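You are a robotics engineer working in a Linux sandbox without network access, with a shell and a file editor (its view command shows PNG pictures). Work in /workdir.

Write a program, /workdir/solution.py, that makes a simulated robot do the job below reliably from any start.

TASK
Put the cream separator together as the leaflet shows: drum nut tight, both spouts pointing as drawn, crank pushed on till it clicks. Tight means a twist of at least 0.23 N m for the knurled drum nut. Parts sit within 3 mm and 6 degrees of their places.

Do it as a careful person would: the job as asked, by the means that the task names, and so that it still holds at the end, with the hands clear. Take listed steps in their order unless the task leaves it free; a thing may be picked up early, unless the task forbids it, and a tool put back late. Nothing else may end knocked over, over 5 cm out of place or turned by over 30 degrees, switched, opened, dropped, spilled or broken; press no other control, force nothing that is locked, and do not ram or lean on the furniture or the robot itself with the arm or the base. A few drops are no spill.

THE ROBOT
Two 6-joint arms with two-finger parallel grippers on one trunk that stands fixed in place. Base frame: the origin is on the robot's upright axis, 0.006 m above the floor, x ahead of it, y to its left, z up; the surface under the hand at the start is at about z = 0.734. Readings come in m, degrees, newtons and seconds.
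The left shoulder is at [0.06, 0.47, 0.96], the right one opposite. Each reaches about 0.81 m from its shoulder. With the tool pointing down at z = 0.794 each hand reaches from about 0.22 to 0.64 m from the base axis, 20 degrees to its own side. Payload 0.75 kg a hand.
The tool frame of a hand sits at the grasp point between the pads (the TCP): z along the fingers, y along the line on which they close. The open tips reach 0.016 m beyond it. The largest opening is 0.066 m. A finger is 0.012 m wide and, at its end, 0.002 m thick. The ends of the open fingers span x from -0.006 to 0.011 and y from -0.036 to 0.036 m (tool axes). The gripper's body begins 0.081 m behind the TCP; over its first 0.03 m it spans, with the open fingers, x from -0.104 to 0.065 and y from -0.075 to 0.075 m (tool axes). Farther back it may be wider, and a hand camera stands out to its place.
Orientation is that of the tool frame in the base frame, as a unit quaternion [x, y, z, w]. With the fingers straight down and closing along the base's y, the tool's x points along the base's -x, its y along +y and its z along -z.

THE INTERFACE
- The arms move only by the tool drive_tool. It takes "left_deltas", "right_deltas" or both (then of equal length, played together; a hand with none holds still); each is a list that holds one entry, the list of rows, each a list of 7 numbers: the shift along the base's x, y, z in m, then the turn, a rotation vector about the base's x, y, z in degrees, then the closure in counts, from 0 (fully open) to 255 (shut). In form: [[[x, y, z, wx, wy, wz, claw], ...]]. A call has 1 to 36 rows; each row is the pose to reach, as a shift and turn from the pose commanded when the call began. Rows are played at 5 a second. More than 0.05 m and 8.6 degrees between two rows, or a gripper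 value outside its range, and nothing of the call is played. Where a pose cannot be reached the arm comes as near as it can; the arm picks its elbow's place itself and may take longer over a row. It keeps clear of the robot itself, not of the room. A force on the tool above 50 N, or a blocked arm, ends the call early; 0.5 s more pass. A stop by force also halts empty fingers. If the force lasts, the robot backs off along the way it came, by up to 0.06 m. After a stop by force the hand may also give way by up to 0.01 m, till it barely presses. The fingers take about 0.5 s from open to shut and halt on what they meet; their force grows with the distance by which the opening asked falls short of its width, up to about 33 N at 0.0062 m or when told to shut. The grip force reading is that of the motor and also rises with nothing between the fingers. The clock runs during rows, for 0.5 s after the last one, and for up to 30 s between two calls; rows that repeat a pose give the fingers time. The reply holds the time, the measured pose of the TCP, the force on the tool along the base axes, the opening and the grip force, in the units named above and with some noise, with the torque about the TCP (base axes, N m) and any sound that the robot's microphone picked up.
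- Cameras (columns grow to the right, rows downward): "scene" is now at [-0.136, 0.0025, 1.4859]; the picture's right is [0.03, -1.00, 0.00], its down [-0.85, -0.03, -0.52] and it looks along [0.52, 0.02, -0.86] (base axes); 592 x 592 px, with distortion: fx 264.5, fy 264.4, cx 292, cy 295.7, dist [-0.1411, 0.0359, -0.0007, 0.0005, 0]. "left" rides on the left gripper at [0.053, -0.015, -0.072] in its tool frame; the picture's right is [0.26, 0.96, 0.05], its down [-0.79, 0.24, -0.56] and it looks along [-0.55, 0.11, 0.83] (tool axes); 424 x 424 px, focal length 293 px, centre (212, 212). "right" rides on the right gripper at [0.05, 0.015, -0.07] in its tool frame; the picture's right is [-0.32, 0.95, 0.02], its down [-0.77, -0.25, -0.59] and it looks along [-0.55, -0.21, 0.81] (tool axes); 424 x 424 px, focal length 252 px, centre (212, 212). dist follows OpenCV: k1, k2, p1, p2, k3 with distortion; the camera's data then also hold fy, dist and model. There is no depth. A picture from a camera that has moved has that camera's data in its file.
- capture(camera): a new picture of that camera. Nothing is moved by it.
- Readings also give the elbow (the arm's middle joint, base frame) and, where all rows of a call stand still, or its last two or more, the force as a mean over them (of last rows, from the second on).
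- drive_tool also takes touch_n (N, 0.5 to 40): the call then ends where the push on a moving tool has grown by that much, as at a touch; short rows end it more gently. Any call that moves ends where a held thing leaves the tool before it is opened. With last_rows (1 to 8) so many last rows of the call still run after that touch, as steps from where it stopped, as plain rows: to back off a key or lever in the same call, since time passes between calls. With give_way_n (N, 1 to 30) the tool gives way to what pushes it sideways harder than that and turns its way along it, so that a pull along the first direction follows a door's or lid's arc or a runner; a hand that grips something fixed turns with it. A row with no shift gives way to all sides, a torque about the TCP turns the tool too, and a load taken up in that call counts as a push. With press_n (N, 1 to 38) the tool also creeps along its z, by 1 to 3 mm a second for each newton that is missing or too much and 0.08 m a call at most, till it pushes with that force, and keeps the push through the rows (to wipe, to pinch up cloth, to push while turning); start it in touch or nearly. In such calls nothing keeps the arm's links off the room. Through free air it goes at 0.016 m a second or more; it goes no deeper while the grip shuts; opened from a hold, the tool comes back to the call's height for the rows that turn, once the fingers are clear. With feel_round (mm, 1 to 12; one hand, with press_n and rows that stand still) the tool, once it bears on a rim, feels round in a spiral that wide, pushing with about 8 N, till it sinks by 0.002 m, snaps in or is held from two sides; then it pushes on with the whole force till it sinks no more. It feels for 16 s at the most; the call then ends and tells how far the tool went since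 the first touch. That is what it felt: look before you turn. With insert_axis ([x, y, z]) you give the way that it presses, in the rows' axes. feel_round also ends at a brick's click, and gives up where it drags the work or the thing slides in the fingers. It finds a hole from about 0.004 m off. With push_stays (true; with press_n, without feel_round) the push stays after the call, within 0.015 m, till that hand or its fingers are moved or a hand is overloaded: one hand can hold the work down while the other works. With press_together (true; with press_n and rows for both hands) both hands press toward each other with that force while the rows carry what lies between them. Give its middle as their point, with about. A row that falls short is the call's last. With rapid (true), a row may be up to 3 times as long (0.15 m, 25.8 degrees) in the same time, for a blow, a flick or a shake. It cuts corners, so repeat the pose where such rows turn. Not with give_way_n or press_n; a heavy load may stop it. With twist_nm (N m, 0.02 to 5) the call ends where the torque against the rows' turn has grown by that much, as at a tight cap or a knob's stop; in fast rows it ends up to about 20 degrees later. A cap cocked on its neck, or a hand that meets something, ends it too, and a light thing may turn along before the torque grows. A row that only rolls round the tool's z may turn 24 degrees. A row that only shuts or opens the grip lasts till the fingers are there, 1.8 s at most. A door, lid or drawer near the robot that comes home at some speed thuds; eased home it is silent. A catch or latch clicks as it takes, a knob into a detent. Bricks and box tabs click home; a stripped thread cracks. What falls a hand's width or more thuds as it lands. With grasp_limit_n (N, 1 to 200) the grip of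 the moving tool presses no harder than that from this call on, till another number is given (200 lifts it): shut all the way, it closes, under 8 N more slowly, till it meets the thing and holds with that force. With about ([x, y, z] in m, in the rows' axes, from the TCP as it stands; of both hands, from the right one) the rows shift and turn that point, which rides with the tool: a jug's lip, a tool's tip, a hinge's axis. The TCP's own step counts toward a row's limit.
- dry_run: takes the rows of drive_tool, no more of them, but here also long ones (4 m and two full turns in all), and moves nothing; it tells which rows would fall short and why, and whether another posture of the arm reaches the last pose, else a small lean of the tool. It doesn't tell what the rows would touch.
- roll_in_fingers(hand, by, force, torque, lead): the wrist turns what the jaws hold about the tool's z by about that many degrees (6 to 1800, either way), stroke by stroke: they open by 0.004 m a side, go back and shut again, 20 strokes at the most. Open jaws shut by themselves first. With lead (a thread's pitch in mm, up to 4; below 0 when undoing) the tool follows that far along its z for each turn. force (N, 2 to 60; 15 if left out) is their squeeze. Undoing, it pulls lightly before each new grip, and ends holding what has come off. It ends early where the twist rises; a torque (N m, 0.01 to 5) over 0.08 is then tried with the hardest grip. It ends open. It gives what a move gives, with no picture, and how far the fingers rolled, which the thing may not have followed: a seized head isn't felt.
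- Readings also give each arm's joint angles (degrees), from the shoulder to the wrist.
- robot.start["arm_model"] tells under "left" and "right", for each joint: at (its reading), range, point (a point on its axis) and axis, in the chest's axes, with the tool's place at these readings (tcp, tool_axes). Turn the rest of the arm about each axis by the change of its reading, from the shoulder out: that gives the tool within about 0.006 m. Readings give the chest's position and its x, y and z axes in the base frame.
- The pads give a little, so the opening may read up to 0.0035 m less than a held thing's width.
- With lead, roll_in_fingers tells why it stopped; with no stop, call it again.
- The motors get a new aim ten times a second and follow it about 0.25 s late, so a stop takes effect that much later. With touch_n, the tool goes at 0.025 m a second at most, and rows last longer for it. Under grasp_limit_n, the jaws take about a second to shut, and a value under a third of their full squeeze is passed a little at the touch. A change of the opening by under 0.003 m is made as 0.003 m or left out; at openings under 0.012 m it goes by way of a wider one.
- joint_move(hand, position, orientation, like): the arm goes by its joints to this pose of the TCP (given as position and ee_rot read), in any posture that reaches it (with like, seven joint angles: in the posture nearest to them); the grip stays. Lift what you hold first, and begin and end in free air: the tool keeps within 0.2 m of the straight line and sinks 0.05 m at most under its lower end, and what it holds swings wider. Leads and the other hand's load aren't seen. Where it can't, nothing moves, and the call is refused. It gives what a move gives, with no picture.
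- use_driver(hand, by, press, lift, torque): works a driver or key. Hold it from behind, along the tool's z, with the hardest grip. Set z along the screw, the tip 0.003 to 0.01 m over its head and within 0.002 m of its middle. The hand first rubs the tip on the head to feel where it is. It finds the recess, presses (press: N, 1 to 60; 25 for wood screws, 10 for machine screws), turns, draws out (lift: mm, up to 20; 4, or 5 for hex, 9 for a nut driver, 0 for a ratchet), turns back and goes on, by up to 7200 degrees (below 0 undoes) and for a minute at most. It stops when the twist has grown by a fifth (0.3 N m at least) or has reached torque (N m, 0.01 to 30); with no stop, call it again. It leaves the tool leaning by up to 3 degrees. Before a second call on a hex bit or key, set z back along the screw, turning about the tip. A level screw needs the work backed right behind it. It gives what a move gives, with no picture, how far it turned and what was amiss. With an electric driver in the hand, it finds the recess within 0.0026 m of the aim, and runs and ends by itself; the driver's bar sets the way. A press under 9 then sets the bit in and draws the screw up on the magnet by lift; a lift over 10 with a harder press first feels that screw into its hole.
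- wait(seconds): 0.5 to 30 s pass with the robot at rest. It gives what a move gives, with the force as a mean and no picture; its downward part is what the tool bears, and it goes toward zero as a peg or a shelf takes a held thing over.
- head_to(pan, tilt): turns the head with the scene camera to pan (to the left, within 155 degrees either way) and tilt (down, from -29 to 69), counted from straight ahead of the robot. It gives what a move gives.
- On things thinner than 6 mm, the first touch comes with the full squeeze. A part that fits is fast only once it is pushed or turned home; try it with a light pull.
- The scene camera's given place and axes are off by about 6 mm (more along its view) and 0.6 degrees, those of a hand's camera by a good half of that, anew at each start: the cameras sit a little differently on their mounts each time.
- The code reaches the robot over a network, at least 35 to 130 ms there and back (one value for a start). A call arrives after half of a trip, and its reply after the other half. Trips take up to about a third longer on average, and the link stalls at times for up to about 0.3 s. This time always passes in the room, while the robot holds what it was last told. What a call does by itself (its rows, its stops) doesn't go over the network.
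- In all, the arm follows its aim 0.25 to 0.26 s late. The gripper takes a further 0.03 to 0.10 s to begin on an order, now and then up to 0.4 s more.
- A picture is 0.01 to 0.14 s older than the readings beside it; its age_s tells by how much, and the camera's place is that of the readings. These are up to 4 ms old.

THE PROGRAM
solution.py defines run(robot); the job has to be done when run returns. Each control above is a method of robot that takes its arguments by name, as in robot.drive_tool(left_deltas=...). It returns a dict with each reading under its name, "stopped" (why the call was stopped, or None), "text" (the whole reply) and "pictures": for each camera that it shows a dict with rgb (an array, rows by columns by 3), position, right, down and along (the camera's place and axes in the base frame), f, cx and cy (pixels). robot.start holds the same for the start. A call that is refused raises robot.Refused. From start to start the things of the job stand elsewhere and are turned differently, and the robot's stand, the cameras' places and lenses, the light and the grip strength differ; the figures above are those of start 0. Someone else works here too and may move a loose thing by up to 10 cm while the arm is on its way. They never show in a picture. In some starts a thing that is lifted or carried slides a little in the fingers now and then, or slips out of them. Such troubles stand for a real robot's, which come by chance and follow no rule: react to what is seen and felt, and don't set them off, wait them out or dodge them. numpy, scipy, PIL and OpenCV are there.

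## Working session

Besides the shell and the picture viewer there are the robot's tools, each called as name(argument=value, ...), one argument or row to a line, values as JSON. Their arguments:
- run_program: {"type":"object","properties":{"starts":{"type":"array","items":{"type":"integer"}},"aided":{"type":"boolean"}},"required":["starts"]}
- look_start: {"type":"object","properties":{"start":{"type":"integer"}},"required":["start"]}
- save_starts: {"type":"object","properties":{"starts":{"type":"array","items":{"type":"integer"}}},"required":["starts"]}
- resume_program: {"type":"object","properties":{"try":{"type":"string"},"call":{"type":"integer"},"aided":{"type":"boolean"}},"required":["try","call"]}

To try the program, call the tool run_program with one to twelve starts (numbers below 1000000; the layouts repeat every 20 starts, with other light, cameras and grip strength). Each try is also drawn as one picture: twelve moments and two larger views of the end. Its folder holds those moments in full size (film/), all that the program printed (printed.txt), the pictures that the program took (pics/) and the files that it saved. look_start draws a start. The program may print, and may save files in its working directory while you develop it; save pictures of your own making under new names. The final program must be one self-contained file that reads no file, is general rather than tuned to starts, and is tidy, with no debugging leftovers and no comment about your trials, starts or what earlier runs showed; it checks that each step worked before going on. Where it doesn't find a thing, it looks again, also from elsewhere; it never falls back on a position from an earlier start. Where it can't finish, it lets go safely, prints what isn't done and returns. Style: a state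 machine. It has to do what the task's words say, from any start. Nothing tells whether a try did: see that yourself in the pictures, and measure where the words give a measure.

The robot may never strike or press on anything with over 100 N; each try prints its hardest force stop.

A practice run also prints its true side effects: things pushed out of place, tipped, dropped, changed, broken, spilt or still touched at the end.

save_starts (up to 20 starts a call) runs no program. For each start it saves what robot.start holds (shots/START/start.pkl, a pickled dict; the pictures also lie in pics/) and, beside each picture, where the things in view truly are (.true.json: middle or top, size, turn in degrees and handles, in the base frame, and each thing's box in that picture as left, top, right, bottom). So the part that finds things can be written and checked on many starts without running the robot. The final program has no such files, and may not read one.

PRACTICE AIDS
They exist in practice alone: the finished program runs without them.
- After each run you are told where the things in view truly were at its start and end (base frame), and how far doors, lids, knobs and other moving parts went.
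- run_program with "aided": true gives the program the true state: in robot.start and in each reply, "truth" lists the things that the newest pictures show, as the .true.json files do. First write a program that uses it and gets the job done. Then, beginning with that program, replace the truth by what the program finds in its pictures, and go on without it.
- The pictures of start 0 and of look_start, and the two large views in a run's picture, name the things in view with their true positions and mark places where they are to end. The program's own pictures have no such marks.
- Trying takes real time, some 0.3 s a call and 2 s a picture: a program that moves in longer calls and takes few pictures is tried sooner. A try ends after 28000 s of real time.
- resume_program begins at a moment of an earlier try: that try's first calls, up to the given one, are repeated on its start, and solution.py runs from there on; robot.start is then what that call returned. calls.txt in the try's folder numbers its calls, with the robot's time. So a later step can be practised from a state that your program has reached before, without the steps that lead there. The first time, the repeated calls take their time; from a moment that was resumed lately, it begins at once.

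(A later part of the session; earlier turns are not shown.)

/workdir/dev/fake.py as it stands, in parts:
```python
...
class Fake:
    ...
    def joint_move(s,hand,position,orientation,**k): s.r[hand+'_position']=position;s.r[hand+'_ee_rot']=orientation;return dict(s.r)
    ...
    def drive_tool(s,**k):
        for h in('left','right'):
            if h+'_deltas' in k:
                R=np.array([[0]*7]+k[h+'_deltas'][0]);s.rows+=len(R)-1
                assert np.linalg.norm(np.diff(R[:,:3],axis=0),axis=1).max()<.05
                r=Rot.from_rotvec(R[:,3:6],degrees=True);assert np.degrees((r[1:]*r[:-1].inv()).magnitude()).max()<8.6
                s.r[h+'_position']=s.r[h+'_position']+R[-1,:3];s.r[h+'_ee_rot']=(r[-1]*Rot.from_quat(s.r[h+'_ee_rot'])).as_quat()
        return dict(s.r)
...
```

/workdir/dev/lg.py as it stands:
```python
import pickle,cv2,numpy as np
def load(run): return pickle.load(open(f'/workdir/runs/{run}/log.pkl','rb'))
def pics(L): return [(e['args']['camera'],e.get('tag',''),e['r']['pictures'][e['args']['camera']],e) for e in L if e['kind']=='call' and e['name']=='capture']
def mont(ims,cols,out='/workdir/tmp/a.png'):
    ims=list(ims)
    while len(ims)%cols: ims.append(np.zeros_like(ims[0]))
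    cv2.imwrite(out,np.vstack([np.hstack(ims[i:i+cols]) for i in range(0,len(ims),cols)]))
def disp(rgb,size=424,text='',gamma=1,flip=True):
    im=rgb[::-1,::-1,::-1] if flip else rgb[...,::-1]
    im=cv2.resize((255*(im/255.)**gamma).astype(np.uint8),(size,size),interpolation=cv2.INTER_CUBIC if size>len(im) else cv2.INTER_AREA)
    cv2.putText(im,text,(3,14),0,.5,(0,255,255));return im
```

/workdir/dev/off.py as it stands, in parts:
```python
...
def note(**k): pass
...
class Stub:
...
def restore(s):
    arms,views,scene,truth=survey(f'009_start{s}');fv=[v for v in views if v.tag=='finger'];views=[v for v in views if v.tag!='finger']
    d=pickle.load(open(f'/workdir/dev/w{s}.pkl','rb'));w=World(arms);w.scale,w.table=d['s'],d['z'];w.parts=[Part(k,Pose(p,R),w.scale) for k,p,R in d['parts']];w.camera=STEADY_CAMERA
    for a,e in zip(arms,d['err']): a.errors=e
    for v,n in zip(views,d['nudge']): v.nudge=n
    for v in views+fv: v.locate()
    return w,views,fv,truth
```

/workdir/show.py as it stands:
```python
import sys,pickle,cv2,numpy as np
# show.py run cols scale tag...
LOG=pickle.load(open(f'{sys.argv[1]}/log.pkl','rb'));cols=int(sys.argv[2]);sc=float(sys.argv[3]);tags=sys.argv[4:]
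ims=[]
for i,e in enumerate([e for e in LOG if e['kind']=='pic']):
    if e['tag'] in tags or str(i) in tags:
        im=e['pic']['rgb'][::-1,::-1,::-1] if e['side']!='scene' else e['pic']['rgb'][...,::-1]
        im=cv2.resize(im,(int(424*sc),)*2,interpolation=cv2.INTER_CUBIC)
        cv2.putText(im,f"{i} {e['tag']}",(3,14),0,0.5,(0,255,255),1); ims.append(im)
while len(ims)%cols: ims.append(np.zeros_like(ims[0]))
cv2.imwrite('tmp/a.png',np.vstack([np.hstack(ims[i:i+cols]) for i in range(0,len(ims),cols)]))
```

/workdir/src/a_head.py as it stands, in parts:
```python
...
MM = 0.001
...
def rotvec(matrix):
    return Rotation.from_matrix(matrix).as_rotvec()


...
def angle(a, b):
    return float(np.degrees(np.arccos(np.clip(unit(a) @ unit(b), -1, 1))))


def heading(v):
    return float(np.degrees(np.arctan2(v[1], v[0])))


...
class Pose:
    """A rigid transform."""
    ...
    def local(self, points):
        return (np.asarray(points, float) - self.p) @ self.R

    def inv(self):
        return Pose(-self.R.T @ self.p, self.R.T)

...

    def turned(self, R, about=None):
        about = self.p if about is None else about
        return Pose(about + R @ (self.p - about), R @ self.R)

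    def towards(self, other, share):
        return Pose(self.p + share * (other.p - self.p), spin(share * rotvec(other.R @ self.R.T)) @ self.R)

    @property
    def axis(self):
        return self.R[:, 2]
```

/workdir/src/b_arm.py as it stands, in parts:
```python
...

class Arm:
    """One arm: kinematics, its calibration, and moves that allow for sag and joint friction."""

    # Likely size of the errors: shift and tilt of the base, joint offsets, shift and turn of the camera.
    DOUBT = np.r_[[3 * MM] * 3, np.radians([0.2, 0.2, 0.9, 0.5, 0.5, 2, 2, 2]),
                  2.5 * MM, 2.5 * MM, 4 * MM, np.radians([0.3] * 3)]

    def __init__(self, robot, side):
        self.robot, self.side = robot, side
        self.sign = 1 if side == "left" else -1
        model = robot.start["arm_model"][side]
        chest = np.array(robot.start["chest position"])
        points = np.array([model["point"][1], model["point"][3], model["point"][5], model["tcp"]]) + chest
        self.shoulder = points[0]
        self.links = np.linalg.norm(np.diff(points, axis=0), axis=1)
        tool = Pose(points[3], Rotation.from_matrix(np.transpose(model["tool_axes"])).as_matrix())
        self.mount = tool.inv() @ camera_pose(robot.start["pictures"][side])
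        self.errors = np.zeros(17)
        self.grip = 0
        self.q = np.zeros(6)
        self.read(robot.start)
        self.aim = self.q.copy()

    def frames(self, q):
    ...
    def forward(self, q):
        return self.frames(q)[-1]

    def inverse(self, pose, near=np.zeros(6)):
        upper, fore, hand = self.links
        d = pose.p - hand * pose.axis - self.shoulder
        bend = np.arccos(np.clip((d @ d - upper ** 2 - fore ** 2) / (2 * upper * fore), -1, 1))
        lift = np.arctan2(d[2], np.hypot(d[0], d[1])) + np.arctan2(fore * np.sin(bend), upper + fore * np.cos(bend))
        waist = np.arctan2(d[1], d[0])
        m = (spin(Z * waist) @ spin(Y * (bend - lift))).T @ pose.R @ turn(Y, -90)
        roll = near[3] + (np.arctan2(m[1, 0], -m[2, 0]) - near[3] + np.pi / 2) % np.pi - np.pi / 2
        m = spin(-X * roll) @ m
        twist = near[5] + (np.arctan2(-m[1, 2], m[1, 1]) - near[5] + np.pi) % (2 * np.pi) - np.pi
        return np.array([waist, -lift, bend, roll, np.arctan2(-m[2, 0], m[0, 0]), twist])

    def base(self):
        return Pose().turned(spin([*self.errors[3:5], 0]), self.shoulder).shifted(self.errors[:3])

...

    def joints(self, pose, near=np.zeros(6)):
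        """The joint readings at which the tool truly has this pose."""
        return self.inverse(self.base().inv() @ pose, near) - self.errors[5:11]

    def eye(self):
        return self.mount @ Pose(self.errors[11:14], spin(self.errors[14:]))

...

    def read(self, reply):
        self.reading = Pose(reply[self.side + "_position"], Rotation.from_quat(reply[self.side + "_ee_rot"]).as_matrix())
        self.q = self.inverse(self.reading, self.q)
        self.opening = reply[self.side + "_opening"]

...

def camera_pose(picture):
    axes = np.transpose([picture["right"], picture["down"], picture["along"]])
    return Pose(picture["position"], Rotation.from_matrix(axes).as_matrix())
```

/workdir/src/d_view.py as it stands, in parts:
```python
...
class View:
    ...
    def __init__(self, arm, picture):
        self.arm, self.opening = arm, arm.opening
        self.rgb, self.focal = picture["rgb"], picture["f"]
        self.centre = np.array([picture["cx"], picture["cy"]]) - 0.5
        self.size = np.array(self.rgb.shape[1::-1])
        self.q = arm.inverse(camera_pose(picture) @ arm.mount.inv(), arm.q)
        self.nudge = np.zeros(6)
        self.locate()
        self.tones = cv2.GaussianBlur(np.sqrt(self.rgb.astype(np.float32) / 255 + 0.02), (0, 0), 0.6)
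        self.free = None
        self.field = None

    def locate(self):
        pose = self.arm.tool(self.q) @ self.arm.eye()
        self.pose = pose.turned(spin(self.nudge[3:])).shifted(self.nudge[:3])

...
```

View /workdir/tmp/a.png

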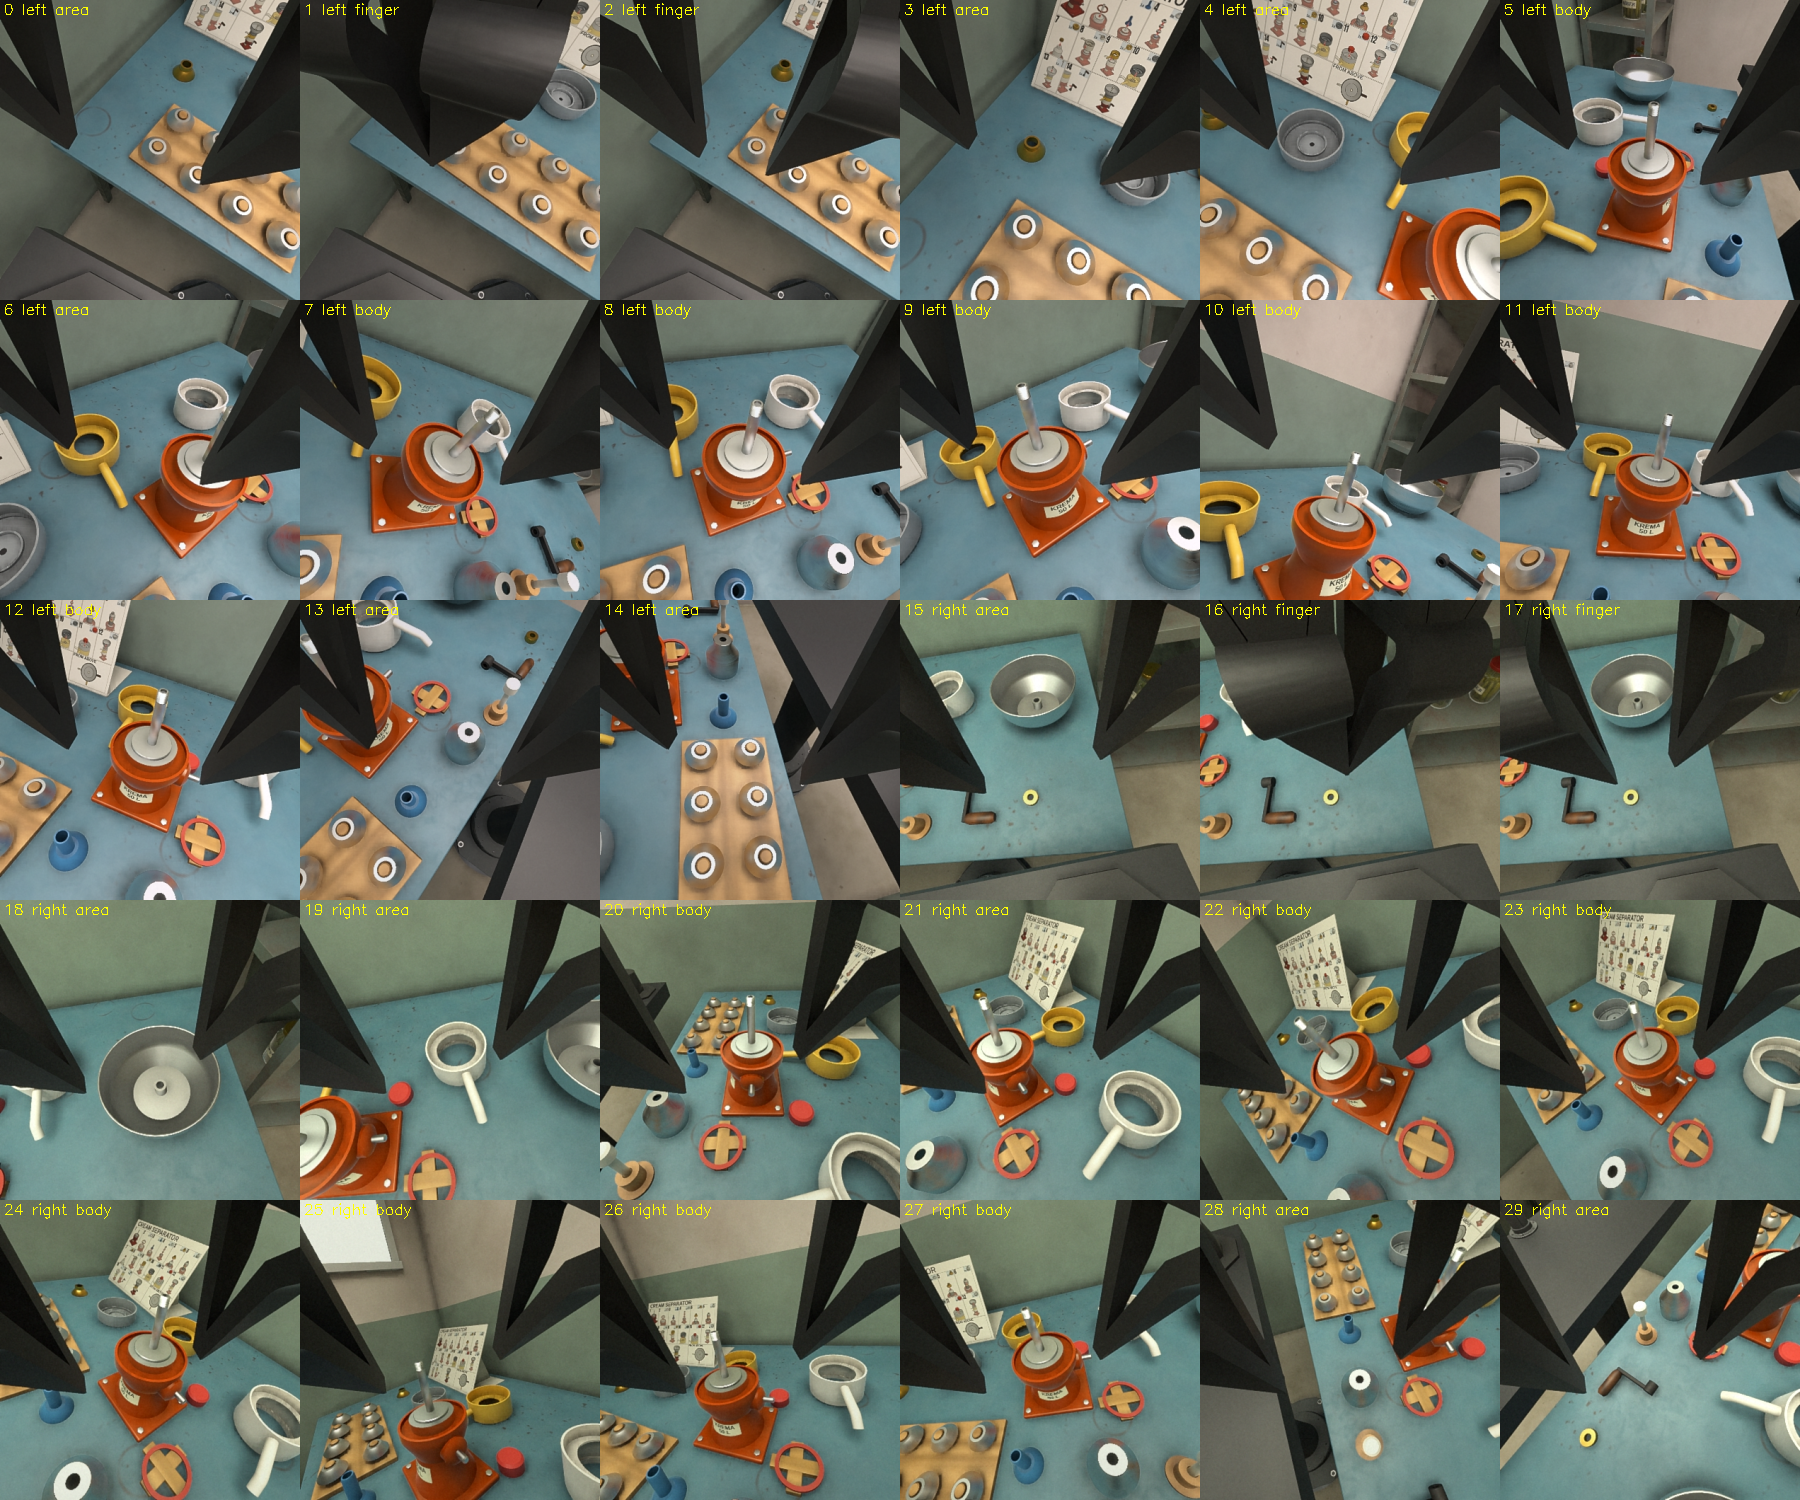

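```bash
cd /workdir && python show.py runs/004_start0 1 2.6 leaflet && cp tmp/a.png tmp/b.png && python show.py runs/005_start0 5 0.8 1 3 21 30 32 35 39 47 51 55 59 62 69 12 75
```

```text
(no output)
```

View /workdir/tmp/b.png

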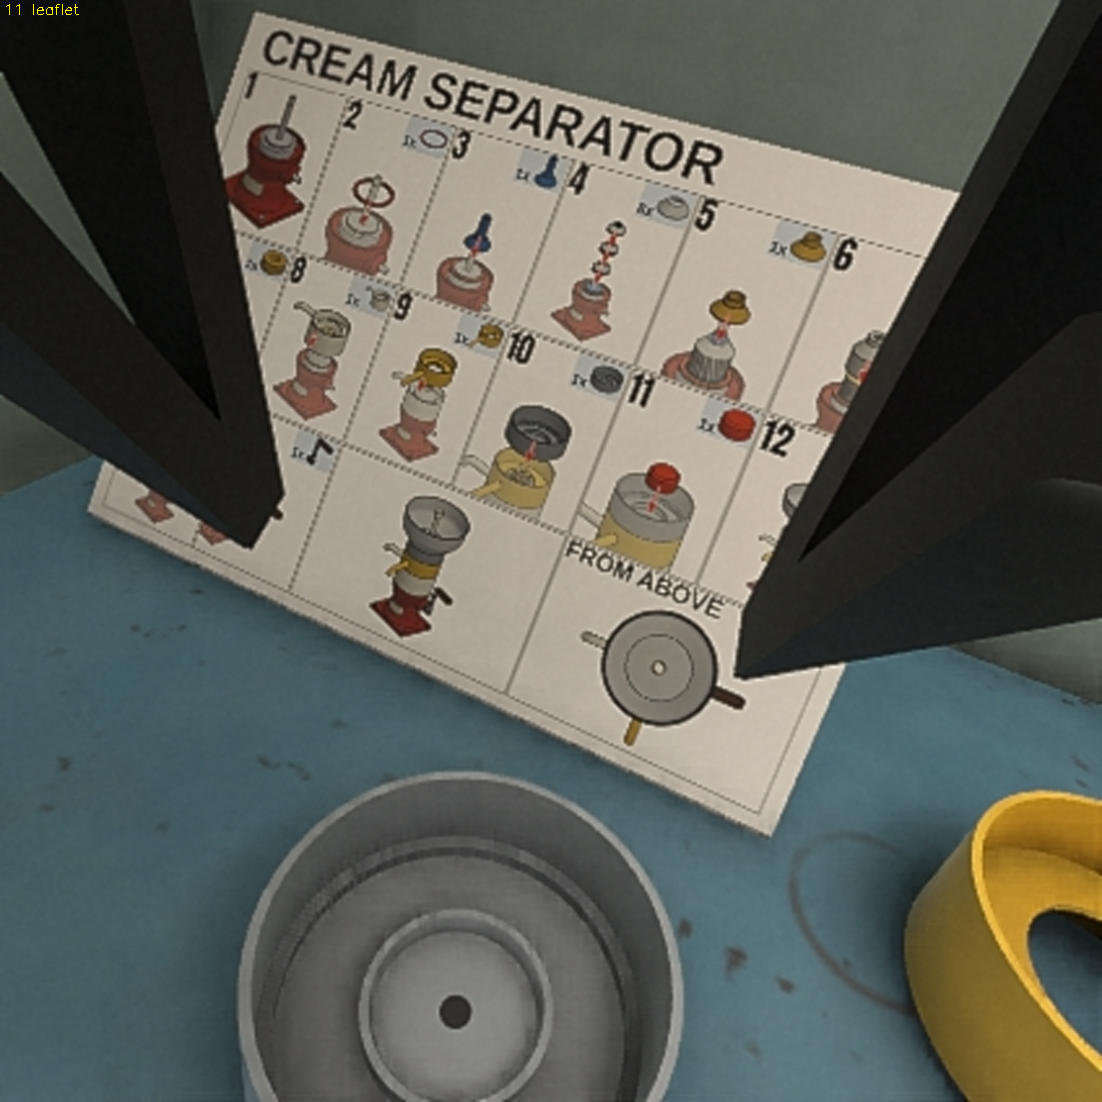

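View /workdir/tmp/a.png

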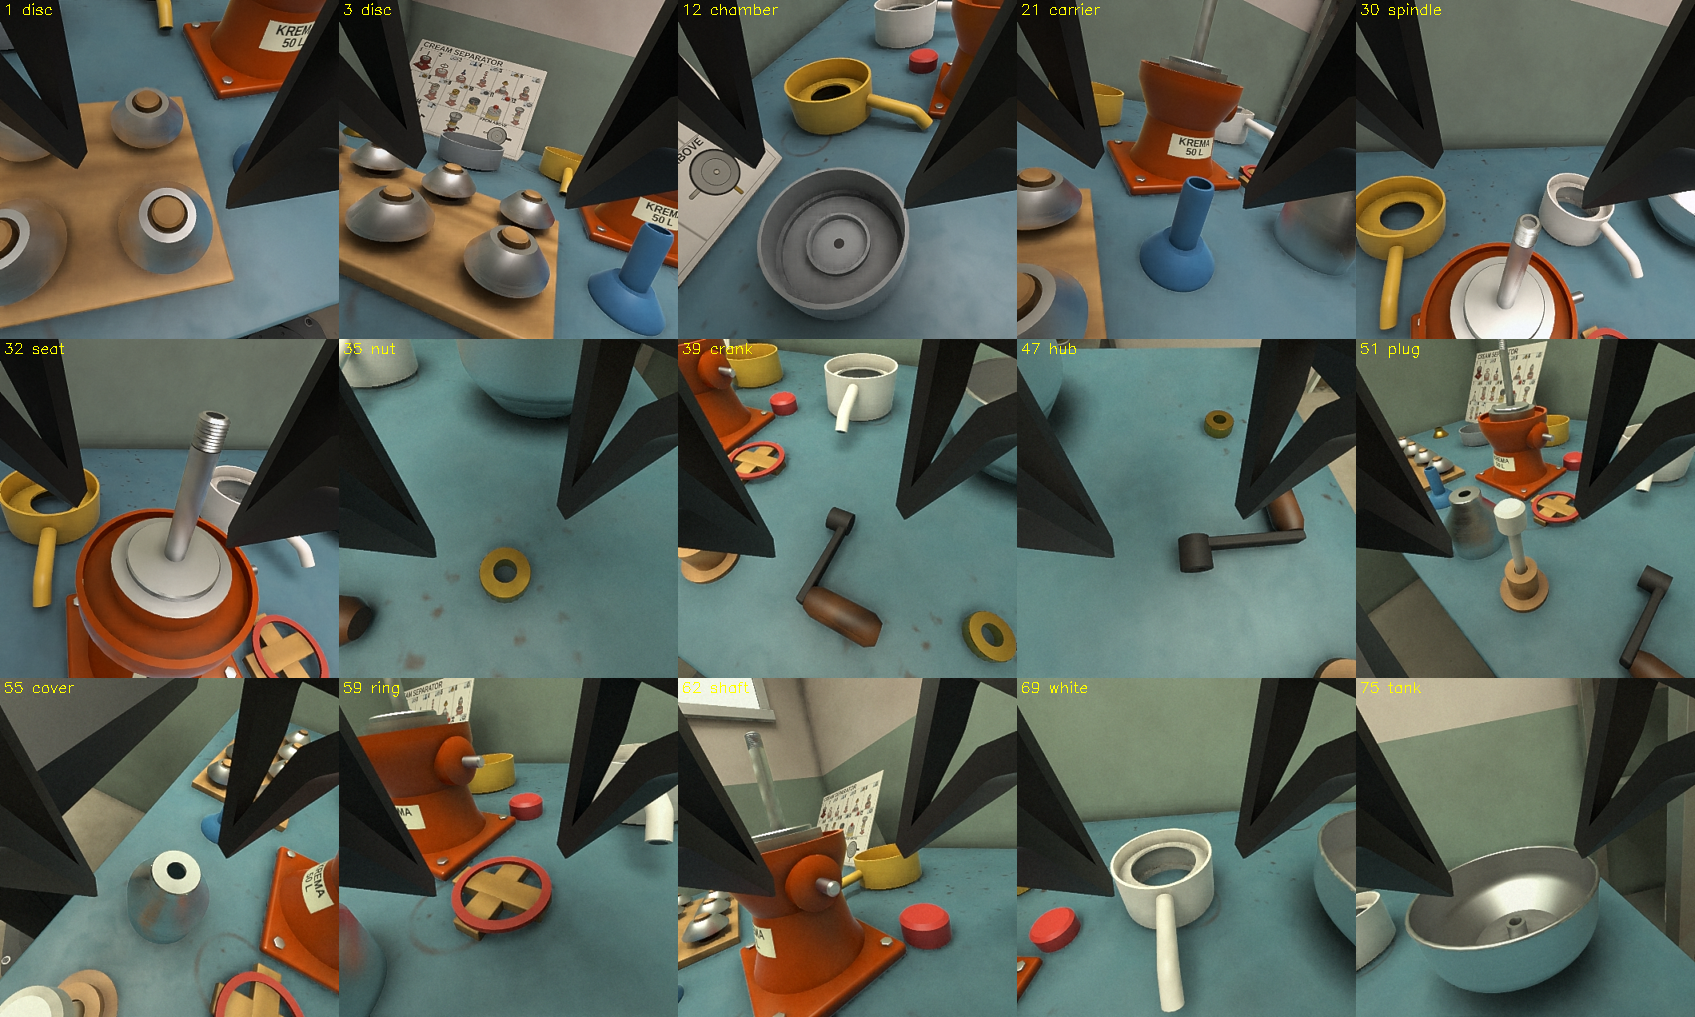

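```bash
cd /workdir/dev; python - <<'E'
from off import *
st=pickle.load(open('/workdir/shots/0/start.pkl','rb'))
m=st['arm_model']['left'];print({k:v for k,v in m.items()})
a=Arm(Stub(st),'left');print(np.degrees(a.q),st['left_joint angles'])
for s in range(10):
    d=pickle.load(open(f'w{s}.pkl','rb'));P={k:(p,R) for k,p,R in d['parts']}
    b=P['body'];dl=lambda p:'%.2f/%.2f'%(np.hypot(p[0]-.06,p[1]-.47),np.hypot(p[0]-.06,p[1]+.47))
    print(s,'s%.3f'%d['s'],'body',b[0][:2],'%d'%heading(b[1][:,0]),dl(b[0]),'crank',P['crank'][0][:2],'up %d'%round(P['crank'][1][2,2]),'yaw %d'%heading(P['crank'][1][:,0]),' '.join('%s %s'%(k[:5],dl(P[k][0])) for k in('ring','carrier','cover','nut','milk spout','cream spout','chamber','float','tank','stand') if k in P), [int(heading(P[k][1][:,0])) for k in SPOUTS])
E
sed -n 1,12p /workdir/runs/011_start3/calls.txt | cut -c1-300; cat x_rep.py
```

```text
{'at': [50.16, 8.74, 0.0, 68.27, -0.05, 103.68, 50.04], 'range': [[-175.0, 175.0], [-104.0, 70.0], [0.0, 0.0], [2.0, 178.0], [-175.0, 175.0], [-105.0, 126.0], [-175.0, 175.0]], 'point': [[0.06, 0.47, -0.0481], [0.06, 0.47, 0.0], [0.06, 0.47, 0.0], [0.1269, 0.3898, 0.2875], [0.2518, 0.2402, 0.3324], [0.3142, 0.1653, 0.3549], [0.3134, 0.1664, 0.2501]], 'axis': [[0.0, 0.0, -1.0], [0.7679, 0.6406, 0.0], [0.0, 0.0, 0.0], [0.7679, 0.6406, 0.0], [-0.6242, 0.7482, -0.2247], [0.7677, 0.6408, 0.0008], [0.0071, -0.0098, 0.9999]], 'slides': [False, False, False, False, False, False, False], 'tcp': [0.3128, 0.1673, 0.1552], 'tool_axes': [[-1.0, 0.001, 0.0063], [0.0011, 1.0, 0.0098], [-0.0063, 0.0098, -0.9999]]}
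[-50.15 -70.02  57.04   0.11 103.65 -50.01] [50.2, 8.7, 0.0, 68.3, 0.0, 103.7, 50.0]
0 s1.055 body [0.51 0.05] -5 0.62/0.69 crank [ 0.38 -0.23] up -1 yaw 173 ring 0.67/0.54 carri 0.45/0.67 cover 0.56/0.52 nut 0.89/0.26 milk  0.88/0.67 cream 0.76/0.89 chamb 0.61/1.00 float 0.74/0.70 tank 1.04/0.51 stand 0.64/0.42 [-174, 168]
1 s1.021 body [0.5  0.06] 5 0.60/0.69 crank [ 0.44 -0.25] up -1 yaw 168 ring 0.75/0.50 carri 0.53/0.57 cover 0.97/0.33 nut 1.00/0.40 milk  0.51/0.85 cream 0.79/0.66 chamb 0.47/1.00 float 0.72/0.39 tank 1.02/0.70 stand 0.65/0.53 [0, -8]
2 s0.972 body [0.51 0.05] -13 0.62/0.69 crank [ 0.37 -0.31] up -1 yaw 111 ring 0.75/0.51 carri 0.67/0.56 cover 0.65/0.40 nut 0.84/0.33 milk  0.85/0.71 cream 0.61/0.85 chamb 0.62/1.07 float 0.54/0.52 tank 1.01/0.51 stand 0.58/0.55 [-175, 116]
3 s1.007 body [0.52 0.02] 2 0.64/0.68 crank [ 0.49 -0.1 ] up -1 yaw -163 ring 0.85/0.30 carri 0.57/0.56 cover 0.64/0.46 nut 0.52/0.54 milk  0.83/0.66 cream 0.74/0.89 chamb 0.52/0.93 float 0.55/1.07 tank 0.99/0.48 stand 0.75/0.36 [-13, -178]
4 s0.952 body [ 0.52 -0.09] -13 0.72/0.59 crank [ 0.3  -0.44] up -1 yaw 127 ring 0.86/0.44 carri 0.76/0.49 cover 0.73/0.40 nut 0.66/0.47 milk  0.66/0.76 cream 0.88/0.71 chamb 0.71/1.01 float 0.58/0.56 tank 1.11/0.44 stand 1.05/0.55 [-34, -63]
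5 s0.931 body [0.46 0.08] 6 0.55/0.68 crank [ 0.49 -0.3 ] up -1 yaw 170 ring 0.75/0.50 carri 0.45/0.63 cover 0.55/0.57 nut 0.51/0.52 milk  0.63/0.83 cream 0.77/0.63 chamb 0.45/0.98 float 0.62/0.58 tank 1.01/0.60 stand 0.66/0.40 [-59, 23]
6 s0.969 body [0.47 0.26] 7 0.46/0.84 crank [0.43 0.03] up -1 yaw 51 ring 0.65/0.50 carri 0.30/0.85 cover 0.31/0.73 nut 0.56/0.74 milk  0.60/0.95 cream 0.66/0.76 chamb 0.47/1.09 float 0.40/0.70 tank 0.85/0.59 stand 0.52/0.54 [105, -21]
7 s0.945 body [0.47 0.14] 7 0.53/0.73 crank [ 0.37 -0.14] up -1 yaw -159 ring 0.62/0.58 carri 0.61/0.50 cover 0.47/0.66 nut 0.76/0.61 milk  0.45/0.88 cream 0.75/0.75 chamb 0.51/1.08 float 0.60/0.79 tank 0.99/0.61 stand 0.50/0.58 [19, -72]
8 s1.037 body [0.51 0.04] -5 0.62/0.68 crank [ 0.35 -0.29] up -1 yaw 159 ring 0.77/0.46 carri 0.46/0.63 cover 0.60/0.53 nut 0.89/0.36 milk  0.82/0.58 cream 0.56/0.90 chamb 0.55/1.09 float 0.53/0.65 tank 1.05/0.50 stand 0.69/0.38 [-10, -24]
9 s0.938 body [0.51 0.09] 0 0.59/0.72 crank [ 0.44 -0.19] up -1 yaw -171 ring 0.71/0.61 carri 0.45/0.61 cover 0.70/0.41 nut 0.61/0.48 milk  0.60/0.87 cream 0.76/0.72 chamb 0.48/1.08 float 0.45/1.16 tank 1.05/0.64 stand 0.60/0.56 [109, 23]
1 2.4 s joint_move
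2 4.5 s joint_move
3 8.9 s drive_tool
4 10.9 s drive_tool
5 12.9 s drive_tool
6 14.9 s drive_tool
7 16.9 s drive_tool
8 18.8 s drive_tool
9 20.8 s drive_tool
10 22.9 s drive_tool
11 24.9 s drive_tool
12 25.9 s drive_tool

def run(robot):
    L,R=arms=[Arm(robot,s) for s in('left','right')]
    def park(a):
        p=a.shoulder+[.2,.08*a.sign,.19]; return Pose(p,a.attitude(p,0))
    for a in arms:
        a.sync(park(a))
    P=np.array([.06+.62*.6,.47-.62*.8,1.06]);A=L.attitude(P,30);L.go(L.inverse(Pose(P,A)));F=turn(Z,heading([.6,-.8]))
    cur=np.zeros(3)
    def mv(path,tag,**k):
        nonlocal cur
        path=np.array(path,float)
        r=robot.drive_tool(left_deltas=[[[*(F@(p-cur)*MM).tolist(),0,0,0,0] for p in path]],**k);cur=path[-1];L.read(r)
        note(kind='m',tag=tag,cmd=cur,pos=(L.reading.p-P)@F/MM,rot=np.degrees(rotvec(L.reading.R@A.T))@F,f=np.array(r.get('left_mean force',r['left_force']))@F,t=r['time_s'],st=r['stopped'])
    for k in range(10): mv([(0,0,20),(0,0,40),(0,0,40),(0,0,20),(0,0,5),(0,0,0),(0,0,0)],'updown')
    for k in range(14): mv([(0,0,-2*k-2)]*3,'step2')
    for k in range(14): mv([(0,0,-28-.5*k-.5)]*3,'step.5')
    for k in range(14): mv([(0,k+1,-35)]*3,'side1')
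    for k in range(14): mv([(0,13.6-.4*k,-35)]*3,'side-.4')
    for k in range(8): mv([(0,8*np.cos(i*np.pi)*.7**i,-35) for i in range(10) for _ in(0,1)]+[(0,0,-35)]*2,'dither')
    for k in range(4): mv([(0,0,-35)]*15,'hold')
    for k in range(6): mv([(0,-10,-35)]*2+[(0,-10+(i+1)/3,-35) for i in range(30)]+[(0,0,-35)]*2,'slowside')
```

```bash
cd /workdir/dev; python - <<'E'
from off import *
L=load('011_start3')
import itertools
for tag,g in itertools.groupby([e for e in L if e['kind']=='m'],lambda e:e['tag']):
    g=list(g);print(tag)
    for k in range(3): print('   ','xyz'[k],' '.join('%5.1f'%e['pos'][k] for e in g))
    print('    cy',' '.join('%5.1f'%e['cmd'][1] for e in g))
print([e for e in L if e['kind']=='call'][-1]['r']['text'])
print([e for e in L if e['kind']=='call'][-1]['r'].keys())
E
python t6.py | head -12
```

```text
updown
    x   3.1   3.6   3.0   3.7   1.2   3.8   2.5   3.8   1.8   0.8
    y   2.0   1.3  -0.3   0.1   0.9   1.9   1.4   1.1   1.0   1.1
    z -31.5 -31.0 -31.2 -31.5 -29.3 -30.5 -29.0 -30.7  26.7  27.9
    cy   0.0   0.0   0.0   0.0   0.0   0.0   0.0   0.0   0.0   0.0
step2
    x   0.9   3.4   3.4   3.0   3.7   2.9   2.5   2.9   2.7   2.4   2.7   2.6   2.7   2.6
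    y   1.1   1.2   1.2   1.2   1.1   1.1   1.2   1.2   1.2   1.2   1.2   1.3   1.2   1.1
    z  26.9   1.1  -0.1  -1.5  -2.2  -5.1  -6.1  -9.4 -12.0 -13.4 -13.3 -16.6 -19.0 -19.9
    cy   0.0   0.0   0.0   0.0   0.0   0.0   0.0   0.0   0.0   0.0   0.0   0.0   0.0   0.0
step.5
    x   2.9   3.0   3.0   3.0   2.9   2.9   2.8   2.8   2.6   2.6   2.4   2.3   2.3   2.0
    y   1.2   1.3   1.3   1.3   1.2   1.2   1.3   1.3   1.3   1.3   1.1   1.2   1.2   1.3
    z -21.8 -23.1 -23.1 -23.1 -24.5 -24.5 -25.4 -25.4 -26.7 -26.7 -28.1 -29.0 -29.0 -29.6
    cy   0.0   0.0   0.0   0.0   0.0   0.0   0.0   0.0   0.0   0.0   0.0   0.0   0.0   0.0
side1
    x   2.0   2.1   2.1   2.2   2.2   2.2   2.2   2.2   2.1   1.9   1.9   2.2   2.1   1.9
    y   1.4   1.5   1.7   2.6   3.4   4.7   4.7   6.4   8.4   9.5   9.5  11.5  12.7  14.7
    z -29.5 -29.5 -29.5 -29.3 -29.4 -29.3 -29.3 -29.9 -29.8 -28.5 -28.5 -26.9 -26.5 -26.3
    cy   1.0   2.0   3.0   4.0   5.0   6.0   7.0   8.0   9.0  10.0  11.0  12.0  13.0  14.0
side-.4
    x   1.8   1.8   1.8   1.8   1.8   1.8   1.8   2.0   1.9   1.9   1.9   1.9   1.9   1.9
    y  14.6  14.8  14.8  14.8  14.3  14.2  14.2  13.5  12.8  12.8  12.8  12.8  11.9  10.7
    z -26.5 -29.1 -29.1 -29.1 -29.1 -29.1 -29.1 -29.4 -28.6 -28.6 -28.6 -28.6 -28.6 -28.7
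    cy  13.6  13.2  12.8  12.4  12.0  11.6  11.2  10.8  10.4  10.0   9.6   9.2   8.8   8.4
dither
    x   0.7   1.3   0.9   1.0   0.7   0.3   0.9   0.8
    y   1.3   1.0   1.3   1.4   2.2   1.0   1.8   0.9
    z -28.3 -24.5 -28.5 -26.3 -26.7 -26.0 -24.4 -25.3
    cy   0.0   0.0   0.0   0.0   0.0   0.0   0.0   0.0
hold
    x   0.8   0.8   0.8   0.8
    y   0.9   0.9   0.9   0.9
    z -25.3 -25.3 -25.3 -25.3
    cy   0.0   0.0   0.0   0.0
slowside
    x   0.7   0.6   0.6   0.8   0.8   0.8
    y  -1.0   0.4   0.6   0.4   0.0   0.8
    z -24.9 -24.6 -23.9 -24.8 -24.7 -24.9
    cy   0.0   0.0   0.0   0.0   0.0   0.0
time_s: 191.2
left_position: [0.4331, -0.0262, 1.0351]
left_ee_rot: [0.435, 0.869, -0.106, 0.211]
left_force: [-1.1, 0.0, -4.8]
left_mean force: [-0.73, -0.68, -4.32]
left_ft_torque: [-0.2, -0.2, 0.04]
left_opening: 0.066
left_grasp_force: 0.1
left_joint angles: [53.0, 38.9, 0.0, 40.3, 0.2, 73.6, -0.3]
left_elbow: [0.201, 0.2829, 1.1561]
right_position: [0.2641, -0.5513, 1.1464]
right_ee_rot: [0.19, 0.982, 0.001, -0.008]
right_force: [7.1, -1.4, 5.5]
right_mean force: [7.39, -1.97, 5.11]
right_ft_torque: [-0.04, -0.26, -0.01]
right_opening: 0.066
right_grasp_force: 0.0
right_joint angles: [-21.5, -23.3, 0.0, 96.5, -0.1, 107.8, 0.3]
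right_elbow: [-0.0001, -0.446, 1.2591]
left joints allow a turn about the tool's z of: [170.0, -170.0]
chest position: [0.0001, -0.0002, 0.96]
chest axes: [[1.0, 0.0, 0.0], [0.0, 1.0, 0.0], [0.0, 0.0, 1.0]]
head pan, tilt: [1.9, 43.7]
dict_keys(['stopped', 'text', 'time_s', 'left_position', 'left_ee_rot', 'left_force', 'left_mean force', 'left_ft_torque', 'left_opening', 'left_grasp_force', 'left_joint angles', 'left_elbow', 'right_position', 'right_ee_rot', 'right_force', 'right_mean force', 'right_ft_torque', 'right_opening', 'right_grasp_force', 'right_joint angles', 'right_elbow', "left joints allow a turn about the tool's z of", 'chest position', 'chest axes', 'head pan, tilt', 'truth', 'pictures'])
0 l  | [0.23] 0.09 | [0.98 0.16] 0.18 | [0.39 0.09] 0.25 | [0.31] 0.20 | [0.18] 0.20 | [0.32] 0.18
0 r  | [0.08] 0.17 | [0.86 0.18] 0.25 | [0.33 0.05] 0.27 | [0.22] 0.20 | [0.16] 0.22 | [0.14] 0.19
1 l  | [0.16] 0.11 | [1.1  0.18] 0.13 | [0.45 0.1 ] 0.16 | [0.19] 0.12 | [0.23] 0.14 | [0.18] 0.19
1 r  | [0.17] 0.09 | [1.1  0.18] 0.15 | [0.56 0.09] 0.15 | [0.26] 0.26 | [0.24] 0.17 | [0.2] 0.16
2 l  | [0.22] 0.15 | [0.92 0.16] 0.27 | [0.37 0.1 ] 0.40 | [0.22] 0.26 | [0.19] 0.25 | [0.19] 0.23
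2 r  | [0.12] 0.11 | [1.   0.17] 0.31 | [0.44 0.11] 0.43 | [0.28] 0.15 | [0.13] 0.29 | [0.29] 0.22
3 l  | [0.15] 0.23 | [0.94 0.17] 0.34 | [0.37 0.1 ] 0.41 | [0.18] 0.09 | [0.19] 0.22 | [0.14] 0.27
3 r  | [0.18] 0.25 | [0.84 0.14] 0.25 | [0.28 0.1 ] 0.39 | [0.2] 0.10 | [0.18] 0.24 | [0.15] 0.18
4 l  | [0.12] 0.09 | [1.05 0.17] 0.17 | [0.45 0.09] 0.21 | [0.2] 0.18 | [0.23] 0.22 | [0.17] 0.14
4 r  | [0.17] 0.06 | [0.97 0.17] 0.14 | [0.43 0.12] 0.18 | [0.16] 0.13 | [0.22] 0.15 | [0.2] 0.10
5 l  | [0.22] 0.10 | [0.86 0.17] 0.17 | [0.39 0.09] 0.19 | [0.24] 0.14 | [0.19] 0.16 | [0.23] 0.15
5 r  | [0.16] 0.04 | [1.   0.16] 0.11 | [0.39 0.12] 0.17 | [0.3] 0.16 | [0.19] 0.16 | [0.19] 0.12
```

```bash
cd /workdir && python - <<'E'
s=open('src/b_arm.py').read()
i=s.index("    def read(self, reply):");j=s.index("def camera_pose")
s=s[:i]+'''    def strain(self, q):
        """How awkward a posture is: 0 well inside the joints' ranges, infinite outside them."""
        room = np.degrees(np.minimum(q - self.LIMITS[0], self.LIMITS[1] - q))
        return np.inf if room.min() < 0 else float(np.maximum(0, 1 - room / [10, 5, 30, 60, 15, 20]) ** 2 @ [1, 1, 3, 1, 1, 1])

    def spheres(self, q, opening):
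        """Spheres that cover the fingers, the gripper and the arm's links."""
        frames = self.frames(q + self.errors[5:11])
        fingers = FINGER_SPHERES + [0, opening / 2, 0, 0]
        hand = np.vstack([fingers, fingers * [1, -1, 1, 1], GRIPPER_SPHERES * [1, -self.sign, 1, 1]])
        links = np.vstack([np.linspace(frames[4].p, frames[2].p, 7), np.linspace(frames[2].p, frames[1].p, 6)[1:3]])
        return self.base()(np.vstack([frames[6](hand[:, :3]), links])), np.r_[hand[:, 3], np.full(len(links), 0.05)]

    def band(self, q):
        """Sag and friction: the middle and the half width of the range in which each joint rests beside its aim."""
        frames = self.frames(q)
        centres = np.array([(frames[1].p + frames[2].p) / 2, (frames[2].p + frames[4].p) / 2, frames[6]([-0.02, 0, -0.1])])
        shoulder, elbow, roll = (self.WEIGHTS[j - 1:] @ np.cross(Z, centres[j - 1:] - frames[j].p) @ frames[j].R @ axis
                                 for j, axis in ((1, Y), (2, Y), (3, X)))
        return self.lag + np.radians([[0, 0.5 + 0.115 * shoulder, 0.1 * elbow, 0.6 * roll, 0, 0],
                                      [0.16, 0.55 + 0.075 * shoulder, 0.4, 0.2, 0.2, 0.2]]).T

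    def learn(self, travel):
        """Kalman update of each joint's band from where it has come to rest."""
        self.lag_doubt += np.radians([0.06, 0.005]) ** 2 * np.eye(2) + (travel * np.array([0.012, 0.002])) ** 2 * np.eye(2)
        for j, (middle, half) in enumerate(self.band(self.q)):
            lag = self.q[j] - self.aim[j] - middle
            if abs(self.sliding[j]) < 1 and abs(lag) > half:
                self.sliding[j] = -np.sign(lag)
            if abs(self.sliding[j]) == 1:
                row = np.array([1, -self.sliding[j]])
                gain = self.lag_doubt[j] @ row / (row @ self.lag_doubt[j] @ row + np.radians(0.03) ** 2)
                self.lag[j] += gain * (lag + self.sliding[j] * half)
                self.lag_doubt[j] -= np.outer(gain, row @ self.lag_doubt[j])

    def read(self, reply):
        self.reply = reply
        self.q = self.inverse(Pose(reply[self.side + "_position"], Rotation.from_quat(reply[self.side + "_ee_rot"]).as_matrix()))
        self.opening = reply[self.side + "_opening"]
        if self.load:
            self.load.pose = self.tool() @ self.hold

    def reset(self, q):
        """Goes to q by an absolute command, after which the motors' aim is known."""
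        pose = self.forward(q)
        self.read(self.robot.joint_move(hand=self.side, position=pose.p.tolist(),
                                        orientation=Rotation.from_matrix(pose.R).as_quat().tolist()))
        self.aim, self.adrift = q, False
        self.lag[:, 0] = 0
        self.feel_friction()

    def feel_friction(self):
        middle, half = self.band(self.q).T
        self.sliding = np.clip((self.aim + middle - self.q) / half, -1, 1)

    def send(self, aims, **options):
        """Plays these aims of the motors; returns False if the robot ended the move early."""
        poses = [self.forward(self.aim)]
        for aim in map(self.forward, aims):
            last = poses[-1]
            count = int(max(np.linalg.norm(aim.p - last.p) / 0.048, aim.angle(last) / 8.3)) + 1
            poses += [last.towards(aim, (k + 1) / count) for k in range(count)]
        for k in range(0, len(poses) - 1, 36):
            rows = [[*(pose.p - poses[k].p).tolist(), *np.degrees(rotvec(pose.R @ poses[k].R.T)).tolist(), self.claw]
                    for pose in poses[k + 1:k + 37]]
            self.read(self.robot.drive_tool(**{self.side + "_deltas": [rows]}, **options))
            if self.reply["stopped"] or "out of reach" in self.reply["text"]:
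                note(kind="stop", text=self.reply["text"].split("time_s")[0], stopped=self.reply["stopped"])
                self.aim, self.adrift = self.q - self.band(self.q)[:, 0], True
                self.sliding = np.zeros(6)
                self.lag_doubt[:, 0, 0] += np.radians(1) ** 2
                return False
        self.aim = aims[-1]
        return True

    def follow(self, path, free=True, **options):
        """Moves through these postures. In free air, the lag at the end is learnt from."""
        aims, first, last = [], self.q, self.q
        for q in path:
            self.sliding = np.clip(self.sliding + (q - last) / np.radians(0.04), -1, 1)
            middle, half = self.band(q).T
            aims.append(q - middle + self.sliding * half)
            last = q
        if not self.send(aims + aims[-1:], **options):
            raise Stopped(self.reply["stopped"] or "out of reach")
        if free:
            self.learn(abs(self.q - first).max())

    def sweep(self, postures, pace=0.03):
        """Moves by the joints through a few postures, starting and ending gently."""
        path = []
        for a, b in zip([self.q, *postures], postures):
            share = np.linspace(0, 1, int(1.5 * self.way(a, b) / pace) + 2)[1:]
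            path += [a + (b - a) * s * s * (3 - 2 * s) for s in share]
        self.follow(path)

    def way(self, a, b):
        return float(np.linalg.norm((a - b) * [0.55, 0.5, 0.35, 0.2, 0.22, 0.2]))

    def line(self, goal, pace=0.012, free=True, **options):
        """Moves the tool straight to a pose."""
        tool = self.tool()
        count = int(max(np.linalg.norm(goal.p - tool.p) / pace, goal.angle(tool) / 5)) + 1
        path = [self.joints(tool.towards(goal, (k + 1) / count)) for k in range(count)]
        if any(((q < self.LIMITS[0] - self.SPARE) | (q > self.LIMITS[1] + self.SPARE)).any() for q in path):
            raise Stopped("out of reach")
        self.follow(path, free, **options)

    def fingers(self, opening, force=200):
        self.claw = int(np.clip(round(255 * (1 - opening / WIDEST)), 0, 255))
        self.send([self.aim] * 3, grasp_limit_n=force)


'''+s[j:]
s=s.replace('''class Arm:
''','''class Stopped(Exception):
    """A move ended early."""


WIDEST = 0.066
# Cross-sections of a finger in mm: along the tool's z, from and to along x, from and to outward of the pad.
FINGER = np.array([(-81, -21, 21, 4, 26), (-60, -29, 29, 5, 26), (-35, -19, 21, 3, 22), (0, -7, 14, 0, 7), (16, -6, 11.5, 0, 2)])


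def finger_spheres():
    spheres = []
    for z in (15, 12.5, 9.5, 6, 2, -3, -9, -17, -27, -39, -53, -69):
        x0, x1, y0, y1 = (np.interp(z, FINGER[:, 0], column) for column in FINGER.T[1:])
        r = (y1 - y0) / 2
        spheres += [(x, y0 + r, z, r) for x in np.linspace(x0 + r, x1 - r, int((x1 - x0) / (r + 2)) + 1)]
    return np.array(spheres) * MM


FINGER_SPHERES = finger_spheres()
GRIPPER_SPHERES = np.array([(x, y, -97, 21) for x in (-15, 15) for y in range(-60, 61, 20)]
                           + [(55, 17, -81, 17), (42, 17, -100, 16), (-80, 0, -116, 31), (-48, 0, -116, 25),
                              (0, 0, -130, 40), (0, 0, -165, 42)]) * MM


class Arm:
''')
s=s.replace('''np.radians([0.3] * 3)]
''','''np.radians([0.3] * 3)]
    LIMITS = np.radians([(-168, -170, 16, -165, 14, -168), (168, -11, 160, 165, 122, 168)])
    SPARE = np.radians([5, 2, 9, 8, 3, 5])
    WEIGHTS = np.array([7.8, 7.8, 8.8])  # N: upper arm, forearm, hand
''')
s=s.replace('''        self.grip = 0
        self.q = np.zeros(6)
        self.read(robot.start)
        self.aim = self.q.copy()
''','''        self.lag, self.lag_doubt = np.zeros((6, 2)), np.tile(np.diag(np.radians([0.3, 0.08]) ** 2), (6, 1, 1))
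        self.claw, self.load, self.hold = 0, None, Pose()
        self.read(robot.start)
        self.aim, self.adrift, self.sliding = self.q, True, np.zeros(6)
''')
s=s.replace('''    def inverse(self, pose, near=np.zeros(6)):
''','''    def inverse(self, pose):
        """The posture with the elbow up and the wrist bent forward."""
''')
s=s.replace("        roll = near[3] + (np.arctan2(m[1, 0], -m[2, 0]) - near[3] + np.pi / 2) % np.pi - np.pi / 2\n","        roll = np.arctan2(m[1, 0], -m[2, 0])\n")
s=s.replace("        twist = near[5] + (np.arctan2(-m[1, 2], m[1, 1]) - near[5] + np.pi) % (2 * np.pi) - np.pi\n","")
s=s.replace("np.arctan2(-m[2, 0], m[0, 0]), twist])","np.arctan2(-m[2, 0], m[0, 0]), np.arctan2(-m[1, 2], m[1, 1])])")
s=s.replace("def joints(self, pose, near=np.zeros(6)):","def joints(self, pose):").replace("self.inverse(self.base().inv() @ pose, near)","self.inverse(self.base().inv() @ pose)")
open('src/b_arm.py','w').write(s)
s=open('src/a_head.py').read()
s=s.replace('''    @property
    def axis''','''    def angle(self, other):
        return float(np.degrees(np.arccos(np.clip((np.trace(self.R.T @ other.R) - 1) / 2, -1, 1))))

    @property
    def axis''')
open('src/a_head.py','w').write(s)
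s=open('src/d_view.py').read()
s=s.replace("arm.mount.inv(), arm.q)","arm.mount.inv())").replace("        self.free = None\n","        self.free = self.beside_fingers()\n")
s=s.replace('''    def locate(self):''','''    def beside_fingers(self):
        """A mask of the pixels that this hand's fingers do not cover."""
        mask = np.zeros(self.rgb.shape[:2], np.uint8)
        mask[3:-3, 3:-3] = 1
        corners = np.array([[(x, y, z + 1) for x in (x0 - 1, x1 + 1) for y in (y0 - 1.2, y1 + 1.2)]
                            for z, x0, x1, y0, y1 in FINGER]) * MM + Y * self.opening / 2
        for side in (1, -1):
            c = self.arm.eye().local(corners * [1, side, 1])
            pixels = np.round(c[..., :2] / np.maximum(c[..., 2:], 3 * MM) * self.focal + self.centre).astype(np.int32)
            for pair in zip(pixels, pixels[1:]):
                cv2.fillConvexPoly(mask, cv2.convexHull(np.vstack(pair)), 0)
        return mask > 0

    def locate(self):''')
open('src/d_view.py','w').write(s)
E
cd dev; cat > t8.py <<'E'
from off import *
ims=[]
for s in (0,3):
    w,views,fv,truth=restore(s)
    for v in [views[0],views[13]]+fv:
        m=v.beside_fingers();im=(255*(v.rgb/255.)**.6).astype(np.uint8);e=cv2.morphologyEx(m.astype(np.uint8),cv2.MORPH_GRADIENT,np.ones((2,2)))>0;im[e]=(255,0,0);ims.append(disp(im,300))
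mont(ims,6)
E
python t8.py
```

```text
(no output)
```

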